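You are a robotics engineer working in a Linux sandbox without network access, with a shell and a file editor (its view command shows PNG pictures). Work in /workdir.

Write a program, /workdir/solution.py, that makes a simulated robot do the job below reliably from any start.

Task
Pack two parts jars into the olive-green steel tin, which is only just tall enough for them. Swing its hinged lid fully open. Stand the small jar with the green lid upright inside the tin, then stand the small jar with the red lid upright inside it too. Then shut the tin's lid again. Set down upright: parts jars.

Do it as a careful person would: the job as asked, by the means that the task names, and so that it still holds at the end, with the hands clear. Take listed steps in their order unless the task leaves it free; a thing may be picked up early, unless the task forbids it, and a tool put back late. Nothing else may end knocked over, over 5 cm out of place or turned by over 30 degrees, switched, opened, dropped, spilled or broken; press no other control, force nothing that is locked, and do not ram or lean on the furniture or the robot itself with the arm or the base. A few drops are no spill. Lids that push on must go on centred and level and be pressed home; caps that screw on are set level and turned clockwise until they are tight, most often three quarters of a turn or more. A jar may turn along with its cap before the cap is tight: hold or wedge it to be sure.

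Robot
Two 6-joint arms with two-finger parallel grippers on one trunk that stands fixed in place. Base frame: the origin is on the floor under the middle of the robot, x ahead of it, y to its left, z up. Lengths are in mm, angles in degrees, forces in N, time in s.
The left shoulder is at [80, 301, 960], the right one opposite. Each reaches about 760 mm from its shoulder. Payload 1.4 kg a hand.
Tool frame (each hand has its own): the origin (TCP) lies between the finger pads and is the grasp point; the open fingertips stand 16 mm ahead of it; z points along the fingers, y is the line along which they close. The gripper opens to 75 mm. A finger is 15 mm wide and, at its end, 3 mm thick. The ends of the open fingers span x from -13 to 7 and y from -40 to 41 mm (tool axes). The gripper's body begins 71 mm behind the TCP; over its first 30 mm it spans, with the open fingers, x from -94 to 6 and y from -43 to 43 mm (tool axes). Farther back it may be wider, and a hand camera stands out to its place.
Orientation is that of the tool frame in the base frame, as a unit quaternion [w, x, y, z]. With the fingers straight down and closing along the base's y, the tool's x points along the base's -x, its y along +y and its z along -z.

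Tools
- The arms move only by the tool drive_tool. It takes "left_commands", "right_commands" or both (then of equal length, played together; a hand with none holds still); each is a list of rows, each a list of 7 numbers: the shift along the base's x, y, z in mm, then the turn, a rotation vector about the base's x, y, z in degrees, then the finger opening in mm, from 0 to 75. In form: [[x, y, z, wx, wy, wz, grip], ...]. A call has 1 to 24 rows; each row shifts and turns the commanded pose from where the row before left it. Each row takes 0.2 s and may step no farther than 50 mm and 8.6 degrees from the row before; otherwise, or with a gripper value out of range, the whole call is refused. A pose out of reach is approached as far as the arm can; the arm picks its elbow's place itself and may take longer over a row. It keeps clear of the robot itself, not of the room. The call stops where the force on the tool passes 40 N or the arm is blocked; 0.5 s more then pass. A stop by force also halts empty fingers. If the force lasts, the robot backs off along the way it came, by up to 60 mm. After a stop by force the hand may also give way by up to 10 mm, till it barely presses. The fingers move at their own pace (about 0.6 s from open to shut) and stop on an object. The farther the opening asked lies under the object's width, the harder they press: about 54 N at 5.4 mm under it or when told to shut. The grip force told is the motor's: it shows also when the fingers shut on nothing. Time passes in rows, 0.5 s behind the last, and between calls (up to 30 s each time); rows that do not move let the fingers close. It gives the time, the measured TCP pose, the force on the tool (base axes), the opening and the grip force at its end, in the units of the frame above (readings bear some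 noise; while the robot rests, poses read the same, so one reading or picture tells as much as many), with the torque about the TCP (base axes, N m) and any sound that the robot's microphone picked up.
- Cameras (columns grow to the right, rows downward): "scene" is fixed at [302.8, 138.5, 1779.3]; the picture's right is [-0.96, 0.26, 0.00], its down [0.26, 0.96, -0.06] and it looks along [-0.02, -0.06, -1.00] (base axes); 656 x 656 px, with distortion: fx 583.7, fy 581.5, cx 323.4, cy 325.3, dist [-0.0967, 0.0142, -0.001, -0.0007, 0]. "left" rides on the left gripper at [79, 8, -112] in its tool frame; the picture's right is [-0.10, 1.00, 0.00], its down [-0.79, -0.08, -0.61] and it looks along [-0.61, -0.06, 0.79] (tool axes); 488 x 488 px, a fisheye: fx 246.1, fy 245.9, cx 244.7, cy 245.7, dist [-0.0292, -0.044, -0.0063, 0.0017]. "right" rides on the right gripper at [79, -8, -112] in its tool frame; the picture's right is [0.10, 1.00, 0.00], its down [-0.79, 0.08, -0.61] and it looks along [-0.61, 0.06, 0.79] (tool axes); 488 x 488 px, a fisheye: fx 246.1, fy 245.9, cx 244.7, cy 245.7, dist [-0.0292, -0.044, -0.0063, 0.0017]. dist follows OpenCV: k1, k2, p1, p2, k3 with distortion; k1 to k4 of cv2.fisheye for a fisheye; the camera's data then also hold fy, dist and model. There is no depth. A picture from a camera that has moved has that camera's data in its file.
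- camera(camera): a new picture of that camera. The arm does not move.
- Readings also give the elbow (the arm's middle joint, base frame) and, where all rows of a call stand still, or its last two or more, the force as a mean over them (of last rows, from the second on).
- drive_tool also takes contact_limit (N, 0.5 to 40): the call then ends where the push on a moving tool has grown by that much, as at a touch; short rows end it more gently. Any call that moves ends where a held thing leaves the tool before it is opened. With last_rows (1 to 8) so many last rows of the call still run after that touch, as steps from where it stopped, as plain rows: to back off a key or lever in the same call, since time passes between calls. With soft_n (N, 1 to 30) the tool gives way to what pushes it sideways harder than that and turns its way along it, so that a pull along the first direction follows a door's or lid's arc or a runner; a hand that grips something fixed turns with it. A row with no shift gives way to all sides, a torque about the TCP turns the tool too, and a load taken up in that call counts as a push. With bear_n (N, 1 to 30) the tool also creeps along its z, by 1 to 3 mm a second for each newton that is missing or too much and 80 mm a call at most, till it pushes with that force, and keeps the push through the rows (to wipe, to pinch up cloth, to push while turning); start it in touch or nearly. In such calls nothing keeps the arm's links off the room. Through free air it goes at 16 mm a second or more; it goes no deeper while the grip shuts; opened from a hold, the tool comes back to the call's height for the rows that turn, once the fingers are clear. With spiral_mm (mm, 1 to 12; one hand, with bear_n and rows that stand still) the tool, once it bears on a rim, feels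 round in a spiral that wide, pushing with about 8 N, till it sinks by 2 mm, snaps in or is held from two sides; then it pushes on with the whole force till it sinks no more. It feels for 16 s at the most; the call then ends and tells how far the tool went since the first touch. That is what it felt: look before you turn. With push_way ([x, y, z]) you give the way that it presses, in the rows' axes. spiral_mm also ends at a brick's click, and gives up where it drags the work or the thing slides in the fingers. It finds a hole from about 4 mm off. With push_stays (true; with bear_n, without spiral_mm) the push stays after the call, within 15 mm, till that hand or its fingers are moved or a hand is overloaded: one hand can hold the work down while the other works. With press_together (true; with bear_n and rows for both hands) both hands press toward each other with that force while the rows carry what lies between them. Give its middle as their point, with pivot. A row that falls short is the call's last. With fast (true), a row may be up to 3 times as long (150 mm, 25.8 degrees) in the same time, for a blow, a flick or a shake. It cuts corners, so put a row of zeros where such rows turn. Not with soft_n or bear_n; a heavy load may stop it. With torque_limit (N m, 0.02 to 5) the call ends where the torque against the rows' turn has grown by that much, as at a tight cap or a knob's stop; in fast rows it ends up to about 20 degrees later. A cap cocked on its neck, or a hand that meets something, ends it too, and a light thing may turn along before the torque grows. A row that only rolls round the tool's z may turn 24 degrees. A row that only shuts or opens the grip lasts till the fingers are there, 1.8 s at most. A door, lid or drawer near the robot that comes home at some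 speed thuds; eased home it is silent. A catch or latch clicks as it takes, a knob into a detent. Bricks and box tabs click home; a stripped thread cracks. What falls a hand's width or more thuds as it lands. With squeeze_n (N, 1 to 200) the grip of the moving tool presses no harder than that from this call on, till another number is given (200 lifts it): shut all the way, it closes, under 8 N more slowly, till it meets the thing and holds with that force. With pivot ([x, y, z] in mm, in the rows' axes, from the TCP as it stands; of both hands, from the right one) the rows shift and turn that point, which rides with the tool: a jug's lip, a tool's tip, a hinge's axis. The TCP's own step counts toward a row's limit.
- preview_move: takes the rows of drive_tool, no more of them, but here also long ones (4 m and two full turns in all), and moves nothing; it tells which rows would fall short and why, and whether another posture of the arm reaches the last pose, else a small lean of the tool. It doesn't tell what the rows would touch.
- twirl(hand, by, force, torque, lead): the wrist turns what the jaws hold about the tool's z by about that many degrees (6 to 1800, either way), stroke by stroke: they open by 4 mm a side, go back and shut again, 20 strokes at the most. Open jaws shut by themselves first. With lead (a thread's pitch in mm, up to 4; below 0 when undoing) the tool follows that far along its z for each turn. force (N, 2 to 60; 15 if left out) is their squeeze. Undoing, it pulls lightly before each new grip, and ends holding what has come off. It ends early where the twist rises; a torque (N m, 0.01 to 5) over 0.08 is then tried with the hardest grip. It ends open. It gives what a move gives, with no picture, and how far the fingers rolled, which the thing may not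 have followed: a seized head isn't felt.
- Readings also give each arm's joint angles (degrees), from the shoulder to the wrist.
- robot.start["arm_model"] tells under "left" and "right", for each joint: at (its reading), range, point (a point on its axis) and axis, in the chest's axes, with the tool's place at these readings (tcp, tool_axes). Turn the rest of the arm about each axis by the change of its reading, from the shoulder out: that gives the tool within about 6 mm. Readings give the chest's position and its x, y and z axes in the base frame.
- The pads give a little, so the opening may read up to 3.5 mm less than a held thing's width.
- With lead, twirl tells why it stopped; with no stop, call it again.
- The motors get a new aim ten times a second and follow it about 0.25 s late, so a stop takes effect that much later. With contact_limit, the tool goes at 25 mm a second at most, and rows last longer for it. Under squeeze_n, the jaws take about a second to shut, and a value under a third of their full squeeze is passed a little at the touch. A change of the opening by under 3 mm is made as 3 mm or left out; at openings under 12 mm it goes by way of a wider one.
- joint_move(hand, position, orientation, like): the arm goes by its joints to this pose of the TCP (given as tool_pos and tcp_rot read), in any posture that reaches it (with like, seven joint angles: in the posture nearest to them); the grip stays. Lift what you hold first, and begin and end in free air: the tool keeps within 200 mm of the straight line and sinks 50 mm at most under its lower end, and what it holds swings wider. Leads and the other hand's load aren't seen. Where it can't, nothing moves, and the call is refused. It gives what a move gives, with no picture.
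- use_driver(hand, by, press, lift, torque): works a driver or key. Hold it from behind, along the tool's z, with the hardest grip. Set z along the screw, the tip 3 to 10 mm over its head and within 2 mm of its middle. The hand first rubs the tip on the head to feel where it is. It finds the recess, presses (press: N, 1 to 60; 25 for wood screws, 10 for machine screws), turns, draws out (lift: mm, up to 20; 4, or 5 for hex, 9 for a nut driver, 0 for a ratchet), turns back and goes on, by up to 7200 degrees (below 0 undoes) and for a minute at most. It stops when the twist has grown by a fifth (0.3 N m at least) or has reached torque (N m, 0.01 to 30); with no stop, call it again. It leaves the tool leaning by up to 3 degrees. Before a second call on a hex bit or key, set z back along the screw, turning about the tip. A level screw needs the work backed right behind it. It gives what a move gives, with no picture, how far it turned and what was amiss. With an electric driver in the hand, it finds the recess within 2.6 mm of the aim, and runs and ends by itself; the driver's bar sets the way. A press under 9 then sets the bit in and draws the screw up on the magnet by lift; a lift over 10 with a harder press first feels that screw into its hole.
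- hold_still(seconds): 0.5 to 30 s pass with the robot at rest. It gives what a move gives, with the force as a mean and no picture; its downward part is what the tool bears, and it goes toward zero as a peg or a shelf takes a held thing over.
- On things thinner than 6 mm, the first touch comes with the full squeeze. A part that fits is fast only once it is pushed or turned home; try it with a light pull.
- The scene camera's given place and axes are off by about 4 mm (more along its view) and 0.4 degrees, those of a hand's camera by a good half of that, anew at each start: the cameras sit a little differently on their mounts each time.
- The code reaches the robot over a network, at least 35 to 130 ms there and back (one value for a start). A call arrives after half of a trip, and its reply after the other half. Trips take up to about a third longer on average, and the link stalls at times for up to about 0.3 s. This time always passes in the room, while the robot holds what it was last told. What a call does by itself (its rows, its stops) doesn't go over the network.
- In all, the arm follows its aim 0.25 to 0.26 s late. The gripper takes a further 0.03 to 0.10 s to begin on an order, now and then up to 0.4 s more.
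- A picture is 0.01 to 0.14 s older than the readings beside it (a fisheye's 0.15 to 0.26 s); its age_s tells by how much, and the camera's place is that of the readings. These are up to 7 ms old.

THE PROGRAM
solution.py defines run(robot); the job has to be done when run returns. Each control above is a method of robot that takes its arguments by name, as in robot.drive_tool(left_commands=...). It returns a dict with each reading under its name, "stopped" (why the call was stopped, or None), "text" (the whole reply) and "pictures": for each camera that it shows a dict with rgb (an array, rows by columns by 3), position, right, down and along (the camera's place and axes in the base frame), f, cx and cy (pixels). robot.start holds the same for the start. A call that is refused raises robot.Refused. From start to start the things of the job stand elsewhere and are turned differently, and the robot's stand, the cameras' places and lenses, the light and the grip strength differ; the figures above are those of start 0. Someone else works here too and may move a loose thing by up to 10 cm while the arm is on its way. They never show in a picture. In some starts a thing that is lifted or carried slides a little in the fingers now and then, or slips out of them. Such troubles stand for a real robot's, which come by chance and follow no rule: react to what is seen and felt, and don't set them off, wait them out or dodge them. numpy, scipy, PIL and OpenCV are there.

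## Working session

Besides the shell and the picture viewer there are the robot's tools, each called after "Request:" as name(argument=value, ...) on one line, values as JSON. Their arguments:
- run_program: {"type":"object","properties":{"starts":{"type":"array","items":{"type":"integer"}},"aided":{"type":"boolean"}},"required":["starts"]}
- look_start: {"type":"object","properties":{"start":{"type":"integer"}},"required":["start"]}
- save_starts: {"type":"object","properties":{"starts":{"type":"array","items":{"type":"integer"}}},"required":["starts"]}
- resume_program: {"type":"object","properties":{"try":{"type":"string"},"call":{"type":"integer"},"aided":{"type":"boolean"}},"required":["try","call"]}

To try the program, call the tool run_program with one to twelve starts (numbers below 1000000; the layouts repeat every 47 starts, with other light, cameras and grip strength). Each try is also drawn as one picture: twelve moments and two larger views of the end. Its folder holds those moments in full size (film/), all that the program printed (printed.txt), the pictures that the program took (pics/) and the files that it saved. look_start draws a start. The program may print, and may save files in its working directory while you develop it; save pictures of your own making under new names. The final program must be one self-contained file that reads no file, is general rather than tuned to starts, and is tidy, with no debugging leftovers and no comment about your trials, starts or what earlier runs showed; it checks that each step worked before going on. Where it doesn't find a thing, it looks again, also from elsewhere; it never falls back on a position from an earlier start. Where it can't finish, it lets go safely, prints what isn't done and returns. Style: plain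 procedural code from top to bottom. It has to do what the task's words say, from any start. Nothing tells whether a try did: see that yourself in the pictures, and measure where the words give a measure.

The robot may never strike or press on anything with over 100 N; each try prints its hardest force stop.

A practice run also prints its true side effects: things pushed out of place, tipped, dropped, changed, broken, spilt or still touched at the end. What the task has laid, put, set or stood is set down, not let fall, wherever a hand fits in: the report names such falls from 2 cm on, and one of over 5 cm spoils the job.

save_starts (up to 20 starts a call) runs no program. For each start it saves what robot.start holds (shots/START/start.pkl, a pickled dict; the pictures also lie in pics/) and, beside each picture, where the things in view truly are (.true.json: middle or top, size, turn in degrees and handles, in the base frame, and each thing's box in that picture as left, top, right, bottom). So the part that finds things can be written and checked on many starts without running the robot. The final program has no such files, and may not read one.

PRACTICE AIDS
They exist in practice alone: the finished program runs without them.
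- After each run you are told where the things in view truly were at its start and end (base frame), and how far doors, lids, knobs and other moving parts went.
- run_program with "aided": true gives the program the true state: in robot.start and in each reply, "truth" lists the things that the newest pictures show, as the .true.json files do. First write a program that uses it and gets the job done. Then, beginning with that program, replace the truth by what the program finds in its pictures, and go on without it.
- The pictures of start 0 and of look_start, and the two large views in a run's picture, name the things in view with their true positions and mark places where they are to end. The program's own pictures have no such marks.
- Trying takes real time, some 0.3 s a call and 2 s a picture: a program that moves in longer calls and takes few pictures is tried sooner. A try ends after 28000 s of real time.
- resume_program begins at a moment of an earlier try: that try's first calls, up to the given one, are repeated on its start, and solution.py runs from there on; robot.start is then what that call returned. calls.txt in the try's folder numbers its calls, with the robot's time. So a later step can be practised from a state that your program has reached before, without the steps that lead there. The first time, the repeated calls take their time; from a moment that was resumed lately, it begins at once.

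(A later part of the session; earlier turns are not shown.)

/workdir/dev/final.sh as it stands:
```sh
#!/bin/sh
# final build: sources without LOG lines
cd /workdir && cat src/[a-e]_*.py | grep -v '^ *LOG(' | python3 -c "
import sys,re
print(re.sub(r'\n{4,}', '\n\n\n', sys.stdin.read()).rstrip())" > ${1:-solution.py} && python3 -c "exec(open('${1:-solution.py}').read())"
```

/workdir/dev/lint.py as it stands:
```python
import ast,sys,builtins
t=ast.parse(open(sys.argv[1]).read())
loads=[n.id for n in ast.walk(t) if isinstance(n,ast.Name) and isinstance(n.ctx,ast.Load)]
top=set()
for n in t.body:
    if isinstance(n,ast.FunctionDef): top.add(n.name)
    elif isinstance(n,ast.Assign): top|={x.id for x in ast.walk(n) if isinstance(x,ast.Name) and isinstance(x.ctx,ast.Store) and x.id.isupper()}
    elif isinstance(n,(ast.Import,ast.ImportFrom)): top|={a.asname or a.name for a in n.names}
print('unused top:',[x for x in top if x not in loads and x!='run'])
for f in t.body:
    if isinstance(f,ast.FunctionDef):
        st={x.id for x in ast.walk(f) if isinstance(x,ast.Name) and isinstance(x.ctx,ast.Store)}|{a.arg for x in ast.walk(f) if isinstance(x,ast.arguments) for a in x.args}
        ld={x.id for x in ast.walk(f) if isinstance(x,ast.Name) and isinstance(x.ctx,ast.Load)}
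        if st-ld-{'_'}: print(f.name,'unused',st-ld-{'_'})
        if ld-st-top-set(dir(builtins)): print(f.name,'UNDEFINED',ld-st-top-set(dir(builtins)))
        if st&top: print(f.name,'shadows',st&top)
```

```bash
cd /workdir && cp -r src src_v11 && dev/final.sh && python3 dev/lint.py solution.py; awk 'length>120' solution.py; wc solution.py; sed -n 1,520p solution.py
```

```text
unused top: []
send_rows UNDEFINED {'options'}
 1609 10618 80953 solution.py
"""Open the olive tin, stand the green-lidded and the red-lidded jar in it, and shut it again.

Lengths are in mm. Poses are 4 x 4 matrices. The tin's frame stands on the bench under its middle,
with x along the hinge and y toward the hinge. A jar's frame lies in the middle of its lid's top.
"""
import contextlib

import cv2
import numpy as np
from scipy.spatial.transform import Rotation

BENCH = 750.0
TIN_HALF = np.array([75.0, 55.0, 31.0])
HINGE = np.array([0.0, 57.0, 63.0])
LID_MIDDLE = np.array([0.0, -57.4, -3.5])   # seen from the hinge, with the lid shut
LID_HALF = np.array([77.3, 56.9, 5.0])
BAR = np.array([0.0, -87.0, 22.2])          # the handle's bar, seen from the hinge
BAR_HALF = 22.0
BAR_RADIUS = 3.0
ROD = np.array([0.0, 1.2, 0.3])             # the hinge's rod
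ROD_HALF = 60.0
ROD_RADIUS = 2.6
LID_OPEN = 100.0
JAR_RADIUS = 23.0
JAR_HEIGHT = 58.0
CAP_RADIUS = 22.5
CAP_HEIGHT = 11.0

HANDS = ("left", "right")
ARM_BASE = {"left": np.array([60.0, 300.0, 960.0]), "right": np.array([60.0, -300.0, 960.0])}
ARM_BALLS = 11
HAND_CAMERA = np.array([79.0, 0.0, -112.0])
JOINT_ERROR = {hand: np.zeros(6) for hand in HANDS}   # true minus read angles, learnt from the hands' cameras
UP = np.array([0.0, 0.0, 1.0])
HALF_TURN = np.diag([-1.0, -1.0, 1.0, 1.0])


# ---------------------------------------------------------------- poses

def turn(vector):
    """Rotation matrices from rotation vectors in degrees."""
    vector = np.radians(np.asarray(vector, float))
    angle = length(vector)[..., None, None]
    cross = np.cross(np.eye(3), vector[..., None, :]) / (angle + 1e-12)
    return np.eye(3) + np.sin(angle) * cross + (1 - np.cos(angle)) * cross @ cross


def turn_about(axis, degrees):
    return turn(np.asarray(degrees, float)[..., None] * np.asarray(axis, float))


def turn_vector(rot):
    rot = np.asarray(rot)
    return np.degrees(Rotation.from_matrix(rot.reshape(-1, 3, 3)).as_rotvec()).reshape(rot.shape[:-1])


def steps_of(poses):
    """The shift and the rotation vector that lead from each pose to the next."""
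    return np.diff(poses[:, :3, 3], axis=0), turn_vector(poses[1:, :3, :3] @ poses[:-1, :3, :3].transpose(0, 2, 1))


def make_pose(place, rot=np.eye(3)):
    place, rot = np.asarray(place, float), np.asarray(rot, float)
    pose = np.zeros(np.broadcast_shapes(place.shape[:-1], rot.shape[:-2]) + (4, 4))
    pose[..., :3, :3] = rot
    pose[..., :3, 3] = place
    pose[..., 3, 3] = 1.0
    return pose


def shifted(pose, shift):
    return make_pose(pose[..., :3, 3] + shift, pose[..., :3, :3])


def apply(pose, points):
    return np.asarray(points, float) @ np.swapaxes(pose[..., :3, :3], -1, -2) + pose[..., None, :3, 3]


def into(pose, points):
    return (points - pose[:3, 3]) @ pose[:3, :3]


def length(vector):
    return np.linalg.norm(vector, axis=-1)


def unit(vector):
    return vector / (length(vector)[..., None] + 1e-9)


def yaw_of(pose):
    return np.degrees(np.arctan2(pose[..., 1, 0], pose[..., 0, 0]))


def middle_of(jar):
    return jar[:3, 3] - JAR_HEIGHT / 2 * jar[:3, 2]


def lying_jar(middle, yaw):
    """The pose of a jar that lies on the bench over this place, with its lid toward this yaw."""
    on_side = make_pose([*middle, BENCH + JAR_RADIUS], turn_about(UP, yaw) @ turn_about([0, 1, 0], 90))
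    return on_side @ make_pose(JAR_HEIGHT / 2 * UP)


def lid_frame(tin, angle):
    """The frame at the hinge that swings with the lid."""
    return tin @ make_pose(HINGE, turn_about([-1, 0, 0], angle))


def bar_place(tin, angle):
    return apply(lid_frame(tin, angle), [BAR])[0]


def tin_boxes(tin, angle):
    return [(tin @ make_pose([0, 0, TIN_HALF[2]]), TIN_HALF),
            (lid_frame(tin, angle) @ make_pose(LID_MIDDLE), LID_HALF)]


# ---------------------------------------------------------------- the arm's shape

def solve_arm(hand, poses, least_bend=0.0):
    """Joint angles, and the elbow and wrist points, for tool poses. Toward a pose too far away the arm just points."""
    x, z = poses[..., :3, 0], poses[..., :3, 2]
    lower_wrist = poses[..., :3, 3] - 44.0 * x - 166.3 * z
    arm = lower_wrist - ARM_BASE[hand]
    swing = np.arctan2(arm[..., 1], arm[..., 0])
    out = np.stack([np.cos(swing), np.sin(swing), 0 * swing], -1)
    pitch = np.arctan2((z * out).sum(-1), z[..., 2]) % (2 * np.pi)
    far = np.hypot(arm[..., 0], arm[..., 1]) - 20.0 - 74.0 * np.sin(pitch)
    high = arm[..., 2] - 74.0 * np.cos(pitch)
    upper, fore, crank = 264.0, np.hypot(245.0, 60.0), np.arctan2(60.0, 245.0)
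    cosine = (far ** 2 + high ** 2 - upper ** 2 - fore ** 2) / (2 * upper * fore)
    bend = np.arccos(np.clip(cosine, -1, np.cos(np.radians(least_bend))))
    shoulder = np.arctan2(far, high) - np.arctan2(fore * np.sin(bend), upper + fore * np.cos(bend))
    side = np.arcsin(np.clip((z * np.cross(UP, out)).sum(-1), -1, 1))
    x_unrolled = np.cos(pitch)[..., None] * out - np.sin(pitch)[..., None] * UP
    roll = np.arctan2((x * np.cross(z, x_unrolled)).sum(-1), (x * x_unrolled).sum(-1))
    joints = np.degrees(np.stack([swing, shoulder, bend + crank, pitch - shoulder - bend - crank, side, roll], -1))
    elbow = ARM_BASE[hand] + 20.0 * out + upper * (np.sin(shoulder)[..., None] * out + np.cos(shoulder)[..., None] * UP)
    upper_wrist = ARM_BASE[hand] + (20.0 + far)[..., None] * out + high[..., None] * UP
    return joints, elbow, upper_wrist, lower_wrist - 70.0 * x_unrolled


def finger_balls(opening):
    """Balls (x, y, z, radius) in the tool frame that fill both wedge-shaped fingers."""
    balls = []
    for z in (14, 9, 3, -4, -12, -21, -31, -42, -53):
        radius = 1.5 + (16 - z) * 0.135
        back = np.interp(-z, [-16, 0, 20, 40, 58], [-8, -22, -43, -72, -97])
        count = int(np.ceil((7 - back - 2 * radius) / (5 + radius))) + 1
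        for x in np.linspace(back + radius, 7 - radius, count):
            balls += [(x, sign * (opening / 2 + radius), z, radius) for sign in (-1, 1)]
    return np.array(balls)


def hand_balls(hand, opening):
    """Balls in the tool frame that fill the fingers, the gripper's body and the camera on its stalk."""
    wide = opening / 2 + 16
    side = 8.0 if hand == "left" else -8.0
    balls = [(x, y, -65, 9) for x in np.linspace(-89, 0, 7) for y in (-wide, wide)]
    balls += [(x, y, -77, 14) for x in (-82, -44, -6) for y in (-31, -10, 10, 31)]
    balls += [(-44, 0, z, 31) for z in (-110, -140, -170)]
    balls += [(x, side * x / 85, -130 + x / 10, 8) for x in range(0, 75, 12)]
    balls += [(86, side, -121, 18)]
    return np.vstack([finger_balls(opening), balls])


def arm_balls(hand, poses):
    """Balls in the base frame that fill the wrist, the forearm and the upper arm."""
    _, elbow, wrist, motor = solve_arm(hand, poses)
    centres = [motor] + [wrist + (elbow - wrist) * s for s in np.linspace(0, 1, 7)]
    centres += [elbow + (ARM_BASE[hand] - elbow) * s for s in (0.25, 0.5, 0.75)]
    return np.stack(centres, -2), np.array([42.0] + [48.0] * (ARM_BALLS - 1))


def body_balls(hand, poses, opening):
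    balls = hand_balls(hand, opening)
    centres, radii = arm_balls(hand, poses)
    return np.concatenate([apply(poses, balls[:, :3]), centres], -2), np.concatenate([balls[:, 3], radii])


# ---------------------------------------------------------------- pictures

def project(view, points):
    """Pixel places of base-frame points; points behind the camera land far outside the picture."""
    local = (points - view["position"]) @ view["axes"]
    k = view["dist"]
    if view["model"] == "fisheye":
        off_axis = np.hypot(local[..., 0], local[..., 1]) + 1e-9
        angle = np.arctan2(off_axis, local[..., 2])
        a2 = np.minimum(angle, 1.25) ** 2
        scale = angle * (1 + a2 * (k[0] + a2 * (k[1] + a2 * (k[2] + a2 * k[3])))) / off_axis
        u, v = local[..., 0] * scale, local[..., 1] * scale
    else:
        depth = np.maximum(local[..., 2], 1.0)
        x, y = local[..., 0] / depth, local[..., 1] / depth
        r2 = np.minimum(x * x + y * y, 1.5)
        scale = 1 + r2 * (k[0] + r2 * (k[1] + r2 * k[4]))
        u = x * scale + 2 * k[2] * x * y + k[3] * (r2 + 2 * x * x)
        v = y * scale + k[2] * (r2 + 2 * y * y) + 2 * k[3] * x * y
    return np.clip(np.stack([view["f"] * u + view["cx"], view["fy"] * v + view["cy"]], -1), -5000, 5000)


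def sample(image, pixels):
    flat = pixels.reshape(-1, 2).astype(np.float32)
    padded = np.zeros((-(-max(len(flat), 1) // 1000) * 1000, 2), np.float32)
    padded[:len(flat)] = flat
    values = cv2.remap(image, padded.reshape(-1, 1000, 2), None, cv2.INTER_LINEAR, borderMode=cv2.BORDER_CONSTANT)
    return values.reshape(-1)[:len(flat)].reshape(pixels.shape[:-1])


def masked(view, centres, radii):
    """The view with the parts that these balls cover marked as unseen."""
    seen = view["seen"].copy()
    distances = length(centres - view["position"])
    for pixel, distance, radius in zip(project(view, centres), distances, radii):
        if distance > radius + 25:
            size = view["f"] * radius / distance * 1.15 + 5
            cv2.circle(seen, (int(pixel[0]), int(pixel[1])), int(size), 0.0, -1)
    return {**view, "seen": seen}


def make_view(picture, correction=np.eye(4)):
    """A picture with its camera, its colour maps, and a mask of what can be seen in it."""
    view = {key: picture[key] for key in ("f", "cx", "cy")}
    view["fy"] = picture.get("fy", picture["f"])
    view["model"] = picture.get("model", "radial")
    view["dist"] = np.append(np.asarray(picture.get("dist", []), float), np.zeros(5))
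    view["position"] = apply(correction, [picture["position"]])[0]
    left, _, right = np.linalg.svd(np.array([picture["right"], picture["down"], picture["along"]], float).T)
    view["axes"] = correction[:3, :3] @ left @ right
    rgb = cv2.GaussianBlur(np.asarray(picture["rgb"], np.float32), (0, 0), 0.8)
    rows, columns = np.indices(rgb.shape[:2])
    view["seen"] = np.ones(rgb.shape[:2], np.float32)
    if view["model"] == "fisheye":
        view["seen"][np.hypot(columns - view["cx"], rows - view["cy"]) > 0.48 * rgb.shape[0]] = 0.0

    view["blown out"] = cv2.morphologyEx((rgb.min(2) > 246).astype(np.float32), cv2.MORPH_OPEN, np.ones((9, 9)))

    # Most of the room is grey, which gives the white balance.
    total = rgb.sum(2) + 1.0
    usable = (view["seen"] > 0) & (total > 60) & (rgb.max(2) < 245)
    shares = (rgb / total[..., None])[usable]
    shares = shares[shares[:, 1] < np.quantile(shares[:, 1], 0.2) + 0.014]
    rgb = rgb / (3 * np.median(shares, 0)).astype(np.float32)
    red, green, blue = rgb[..., 0], rgb[..., 1], rgb[..., 2]
    view["light"] = rgb.sum(2) + 25.0
    view["green"] = np.maximum(np.minimum(green - red - 1.5 * np.maximum(red - blue, 0), 2 * (green - blue)), 0)
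    view["red"] = np.maximum(red - np.maximum(green, blue) - np.maximum(green - blue, 0), 0)
    view["blue"] = np.maximum(blue - np.maximum(red, green), 0)
    vivid = np.maximum((green - red) / view["light"] - 0.09, (red - blue) / view["light"] - 0.15)
    view["olive"] = np.maximum(2 * green - red - blue, 0) * np.clip(1 - vivid / 0.04, 0, 1)
    view["olive share"] = np.minimum(view["olive"] / view["light"] / 0.07, 1.0).astype(np.float32)
    view["white"] = rgb.min(2)
    for colour in ("green", "red", "blue", "white"):
        view[colour + " share"] = np.log1p(view[colour] / 12).astype(np.float32) / 2
    return view


def ray_meets_box(eye, points, box, half):
    start, way = into(box, eye), (points - eye) @ box[:3, :3] + 1e-9
    near, far = (-half - start) / way, (half - start) / way
    enter, leave = np.minimum(near, far).max(-1), np.maximum(near, far).min(-1)
    return (enter < leave) & (leave > 0), enter


def metal_outline(eye, tin, angle):
    """Both edges of the handle's bar and posts and of the hinge's rod, where they stand before the paint."""
    lid = lid_frame(tin, angle)
    on_bar = [BAR + [x, 0, 0] for x in np.linspace(6 - BAR_HALF, BAR_HALF - 6, 8)]
    on_rod = [ROD + [x, 0, 0] for x in np.linspace(4 - ROD_HALF, ROD_HALF - 4, 16)]
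    on_posts = [BAR + [x, 0, z] for x in (-BAR_HALF, BAR_HALF) for z in (-15, -11, -7)]
    centres = apply(lid, on_bar + on_rod + on_posts)
    radii = np.repeat([BAR_RADIUS, ROD_RADIUS, BAR_RADIUS], [len(on_bar), len(on_rod), len(on_posts)])[:, None]
    along = np.array([lid[:3, 0]] * len(on_bar + on_rod) + [lid[:3, 2]] * len(on_posts))
    across = np.cross(along, unit(centres - eye))
    shown = length(across) > 0.4
    parts = []
    for side in (unit(across), -unit(across)):
        edges = centres + radii * side
        backed = np.any([ray_meets_box(eye, edges + 4 * side, *box)[0] for box in tin_boxes(tin, angle)], 0)
        hits = [ray_meets_box(eye, edges, *box) for box in tin_boxes(tin, angle)]
        hidden = np.any([hit & (at < 1 - 2 / length(edges - eye)) for hit, at in hits], 0)
        parts.append(np.hstack([edges, -side, along, np.ones((len(side), 1))])[shown & backed & ~hidden])
    return np.vstack(parts)


def tin_outline(eye, tin, angle):
    """Points on the tin's outline as seen from the eye: place, outward way, way along, and 1 on the lid."""
    boxes = tin_boxes(tin, angle)
    parts = []
    for index, (box, half) in enumerate(boxes):
        local = into(box, eye)
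        for along in range(3):
            a, b = (along + 1) % 3, (along + 2) % 3
            for sign_a in (-1, 1):
                for sign_b in (-1, 1):
                    if (sign_a * local[a] > half[a]) == (sign_b * local[b] > half[b]):
                        continue
                    count = max(1, int(half[along] / 2.5))
                    points = np.zeros((count, 3))
                    points[:, along] = ((np.arange(count) + 0.5) / count * 2 - 1) * max(half[along] - 3, 0)
                    points[:, a], points[:, b] = sign_a * half[a], sign_b * half[b]
                    points = apply(box, points)
                    other, other_half = boxes[1 - index]
                    points = points[~ray_meets_box(eye, points, other, other_half + 0.3)[0]]
                    outward = sign_a * box[:3, a] + sign_b * box[:3, b]
                    parts.append(np.hstack([points, np.tile([*outward, *box[:3, along], index], (len(points), 1))]))
    parts = np.vstack(parts)
    rod = (lid_frame(tin, angle) @ make_pose(ROD), np.array([ROD_HALF + 2, 4, 4]))
    parts = np.vstack([parts[~ray_meets_box(eye, parts[:, :3], *rod)[0]], metal_outline(eye, tin, angle)])
    return parts[:, :3], parts[:, 3:6], parts[:, 6:9], parts[:, 9]


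def jar_outline(eye, jar, _=0.0):
    """The same for a jar, with 0 on its lid and 1 on its white body. A lid's top mirrors when seen at a slant."""
    local = into(jar, eye)
    away = np.hypot(local[0], local[1]) + 1e-9
    elevation = np.degrees(np.arctan2(local[2], away))
    around = np.linspace(0, 2 * np.pi, 60, endpoint=False)
    sides = np.arctan2(local[1], local[0]) + np.array([-1, 1]) * np.arccos(min(CAP_RADIUS / away, 1.0))
    ring, sides = (np.stack([np.cos(a), np.sin(a), 0 * a], 1) for a in (around, sides))
    near = ring @ local > CAP_RADIUS
    upper = ring[near] if elevation < 0.5 else ring[~near] if elevation > 24 else []
    lower = ring[near] if local[2] > -JAR_HEIGHT else ring[~near]
    count = 9 * np.cos(np.radians(elevation)) ** 4
    parts = [(*r * CAP_RADIUS, *r + UP, *np.cross(UP, r), 0) for r in upper]
    parts += [(*r * CAP_RADIUS - CAP_HEIGHT * UP, *r / 2 - UP, *np.cross(UP, r), 0) for r in ring[near]]
    parts += [(*r * CAP_RADIUS - z * UP, *r, *UP, 0) for r in sides for z in np.linspace(3, 8, int(count / 2))]
    parts += [(*r * JAR_RADIUS - z * UP, *r, *UP, 1) for r in sides for z in np.linspace(20, 54, int(count * 1.6))]
    parts += [(*r * JAR_RADIUS - JAR_HEIGHT * UP, *r / 2 - UP, *np.cross(UP, r), 1) for r in lower]
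    parts = np.array(parts)
    parts = parts[length(np.cross(parts[:, 6:9], unit(parts[:, :3] - local))) > 0.45]
    rot = jar[:3, :3]
    return apply(jar, parts[:, :3]), parts[:, 3:6] @ rot.T, parts[:, 6:9] @ rot.T, parts[:, 9]


def cap_outline(eye, jar, _=0.0):
    outline = jar_outline(eye, jar)
    return [values[outline[3] == 0] for values in outline]


def body_outline(eye, jar, _=0.0):
    points, outward, along, on_body = jar_outline(eye, jar)
    return [values[on_body == 1] for values in (points, outward, along, 1 - on_body)]


def outline_pixels(view, points, outward, along):
    pixels = project(view, points)
    tangent = unit(project(view, points + along) - pixels)
    normal = np.stack([-tangent[:, 1], tangent[:, 0]], 1)
    normal *= np.sign(((project(view, points + outward) - pixels) * normal).sum(1))[:, None]
    return pixels, normal


def search_bench(view, colour, outline, guess, span, yaws, angles=(0.0,)):
    """The best match of an outline over places around the guess: its score, pose and lid angle."""
    pixel_size = length(guess[:3, 3] - view["position"]) / view["f"]
    step = max(span / 8, 3.0)
    reach = max(step / pixel_size, 2.5)
    image = cv2.GaussianBlur(view[colour + " share"], (0, 0), reach / 2)
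    ticks = np.arange(-span, span + 0.1, step)
    shifts = np.array([(x, y, 0.0) for x in ticks for y in ticks])
    best = (-1.0, guess, angles[0])
    for angle in angles:
        for yaw in yaws:
            pose = make_pose(guess[:3, 3], turn_about(UP, yaw) @ guess[:3, :3])
            points, outward, along, _ = (part[::2] for part in outline(view["position"], pose, angle))
            normal = outline_pixels(view, points, outward, along)[1] * reach
            pixels = project(view, points + shifts[:, None])
            seen = sample(view["seen"], pixels)
            contrast = (sample(image, pixels - normal) - sample(image, pixels + normal)) * seen
            scores = contrast.sum(1) / np.maximum(seen.sum(1), 0.6 * len(points))
            if scores.max() > best[0]:
                best = (scores.max(), shifted(pose, shifts[scores.argmax()]), angle)
    return best


def fit_outline(view, colour, outline, pose, angle, loose, reaches=(12, 9, 6, 4, 3, 3), axes=np.eye(3)):
    """Pull an outline onto the colour's edges.

    loose tells how far the shift (3) and the turn (3) in the given axes, and the lid's angle, may stray from the guess.
    Returns the pose, the angle, the share of the seen outline that lies on an edge, and the share seen.
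    """
    loose = np.maximum(np.asarray(loose, float), 1e-3)
    moved = np.zeros(7)
    matched = seen_share = 0.0
    for reach in reaches:
        points, outward, along, on_lid = outline(view["position"], pose, angle)
        pixels, normal = outline_pixels(view, points, outward, along)
        offsets = np.arange(-reach - 1.5, reach + 1.6, 0.5)
        lines = pixels[:, None] + offsets[:, None] * normal[:, None]
        seen = sample(view["seen"], lines[:, len(offsets) // 2 - 6:len(offsets) // 2 + 7]).min(1) > 0.5
        seen_share = seen.mean()
        if seen.sum() < 12:
            return pose, angle, 0.0, seen_share
        coloured = (on_lid == 0) | (colour == "olive")
        share = np.where(coloured[:, None], sample(view[colour + " share"], lines), sample(view["white share"], lines))
        strength = np.where(coloured[:, None], sample(view[colour], lines), sample(view["white"], lines))
        drop = (share[:, :-6] - share[:, 6:]) * (sample(view["seen"], lines[:, 3:-3]) > 0.5)
        places = offsets[3:-3]
        peak = (drop * (1 - 0.4 * (places / reach) ** 2)).argmax(1)
        found = seen & (drop[np.arange(len(peak)), peak] > 0.3 * max(np.quantile(drop.max(1)[seen], 0.7), 0.15))
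        near_peak = np.abs(places - places[peak][:, None]) <= 2.0
        slope = np.maximum(strength[:, 2:-4] - strength[:, 4:-2], 0) ** 2 * near_peak
        error = (slope * places).sum(1) / (slope.sum(1) + 1e-9)
        found &= slope.sum(1) > 0

        hinge = lid_frame(pose, angle)
        motions = [np.tile(axis, (len(points), 1)) for axis in axes.T]
        motions += [np.cross(np.radians(axis), points - pose[:3, 3]) for axis in axes.T]
        motions += [np.cross(-np.radians(hinge[:3, 0]), points - hinge[:3, 3]) * on_lid[:, None]]
        effect = np.stack([((project(view, points + 0.1 * m) - pixels) * normal).sum(1) * 10 for m in motions], 1)
        change = np.zeros(7)
        for width in (reach, reach / 2, reach / 3, reach / 4):
            weight = found / (1 + ((error - effect @ change) / max(width, 0.7)) ** 2) ** 2 / 4.0
            change = np.linalg.solve((effect.T * weight) @ effect + np.diag(loose ** -2),
                                     (effect.T * weight) @ error - moved / loose ** 2)
        moved += change
        pose = make_pose(pose[:3, 3] + axes @ change[:3], turn(axes @ change[3:6]) @ pose[:3, :3])
        angle += change[6]
        matched = (found & coloured & (np.abs(error - effect @ change) < 1.5)).sum() / max((seen & coloured).sum(), 12)
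    return pose, angle, matched, seen_share


# ---------------------------------------------------------------- finding things

CELL = 2.5
HAND_SIGHT = 660.0          # farther off, things are too small in a hand's camera
WORK_AREA = np.stack(np.meshgrid(np.arange(120, 900, CELL), np.arange(-560, 560, CELL), indexing="ij"), -1)


def from_above(view, image, height):
    """A picture redrawn over the work area, for what lies at this height."""
    points = np.dstack([WORK_AREA, np.full(WORK_AREA.shape[:2], height)])
    redrawn = cv2.remap(image.astype(np.float32), project(view, points).astype(np.float32), None, cv2.INTER_LINEAR)
    return redrawn * (length(points - view["position"]) < HAND_SIGHT) if view["from hand"] else redrawn


def ring_mean(image, inner, outer):
    reach = int(outer / CELL)
    distance = np.hypot(*np.mgrid[-reach:reach + 1, -reach:reach + 1]) * CELL
    kernel = ((distance >= inner) & (distance <= outer)).astype(np.float32)
    return cv2.filter2D(image, -1, kernel / kernel.sum(), borderType=cv2.BORDER_CONSTANT)


def peaks_of(scores, count, apart):
    scores = scores.copy()
    for _ in range(count):
        cell = np.unravel_index(scores.argmax(), scores.shape)
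        yield WORK_AREA[cell], scores[cell]
        scores[length(WORK_AREA - WORK_AREA[cell]) < apart] = -1.0


def handle_evidence(view, tin, angle):
    """How clearly the bare metal bar shows before the paint, from 0 to 1."""
    lid = lid_frame(tin, angle)
    centres = apply(lid, [BAR + [x, 0, 0] for x in np.linspace(-16, 16, 9)])
    across = unit(np.cross(lid[:3, 0], centres - view["position"]))
    pixels = project(view, centres + np.array([-10, -2, 0, 2, 10.0])[:, None, None] * across)
    paint = sample(view["olive share"], pixels)
    shown = sample(view["seen"], pixels).min(0)
    return float(np.mean(shown * (1 - paint[1:4].min(0) / (paint[[0, 4]].min(0) + 0.02)).clip(0, 1)))


def slack_of(view):
    """How far a level thing on the bench may seem shifted and turned, as the camera's pose is not exact."""
    return [20, 20, 12, 3, 3, 6] if view["from hand"] else [15, 15, 3, 0.3, 0.3, 6]


def match_tin(view, tin, angle):
    """The outline fitted near a guess: how well it fits (0 if it does not), the tin's pose, and its lid's angle."""
    tin = search_bench(view, "olive", tin_outline, tin, 9, (-6, -3, 0, 3, 6), (angle,))[1]
    tin, fitted, matched, seen = fit_outline(view, "olive", tin_outline, tin, angle,
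                                             slack_of(view) + [8 if angle else 2], (6, 4, 3, 3))
    score = matched + 0.3 * (handle_evidence(view, tin, fitted) if angle == 0 else 0.5)
    return score * (matched > 0.72 and seen > 0.6), make_pose([*tin[:2, 3], BENCH], turn_about(UP, yaw_of(tin))), fitted


def find_tin(view, angles, last=None):
    """The tin's pose and its lid's angle, wherever it stands in the work area, or None."""
    view = {**view, "seen": view["seen"] * (1 - view["blown out"])}
    fits = [(0.0, None, None)] if last is None else [match_tin(view, last, angles[0])]
    paint = from_above(view, view["olive share"] * view["seen"], BENCH + 55)
    for place, cover in peaks_of(ring_mean(paint, 0, 55) - 0.7 * ring_mean(paint, 125, 145), 3, 60):
        for angle in angles:
            if cover < 0.12 or max(fit[0] for fit in fits) > 1.05:
                break
            for first_yaw in range(0, 360, 90):
                yaws = range(first_yaw, first_yaw + 90, 10)
                guess = search_bench(view, "olive", tin_outline, make_pose([*place, BENCH]), 48, yaws, (angle,))[1]
                fits.append(match_tin(view, guess, angle))
    score, tin, angle = max(fits, key=lambda fit: fit[0])
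    if score == 0:
        return None
    if last is not None and abs(angle) < 3 and handle_evidence(view, tin, angle) < 0.25:
        # Where its handle does not show, the shut tin looks alike from both sides.
        tin = tin @ HALF_TURN if tin[:3, 0] @ last[:3, 0] < -0.8 else tin
    return tin, angle


def locate_tin(view, tin, angles, angle_slack, either_way=False):
    """The tin's pose and its lid's angle as a hand's camera shows them near the expected pose, or None."""
    guesses = [(tin, angles[0])]
    for guess in [tin, tin @ HALF_TURN] if either_way else [tin]:
        for span, yaws in ((30, (-8, -5)), (30, (-2, 0, 2)), (30, (5, 8)), (48, (-12, -6, 0, 6, 12))):
            guesses.append(search_bench(view, "olive", tin_outline, guess, span, yaws, angles)[1:])
    fits = [fit_outline(view, "olive", tin_outline, *guess, slack_of(view) + [angle_slack]) for guess in guesses]
    pose, angle, matched, seen = max(fits, key=lambda fit: fit[2] + either_way * 0.2 * handle_evidence(view, *fit[:2]))
    return (pose, angle) if matched > 0.68 and seen > (0.22 if matched > 0.85 else 0.3) else None


def find_standing_jar(view, colour):
    """The pose of the standing jar with this lid, wherever it is in the work area, or None."""
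    strength = from_above(view, view[colour + " share"], BENCH + JAR_HEIGHT - 2)
    seen = from_above(view, view["seen"], BENCH + JAR_HEIGHT - 2)
    inside, around = ring_mean(strength, 0, 18), ring_mean(strength, 29, 35)
    spread = np.sqrt(np.maximum(ring_mean(strength ** 2, 0, 18) - inside ** 2, 0))
    spread += np.abs(ring_mean(strength, 0, 7) - inside) / 2
    scores = (inside - around - 2 * spread) / (inside + 0.1) * (ring_mean(seen, 0, 18) > 0.5)
```

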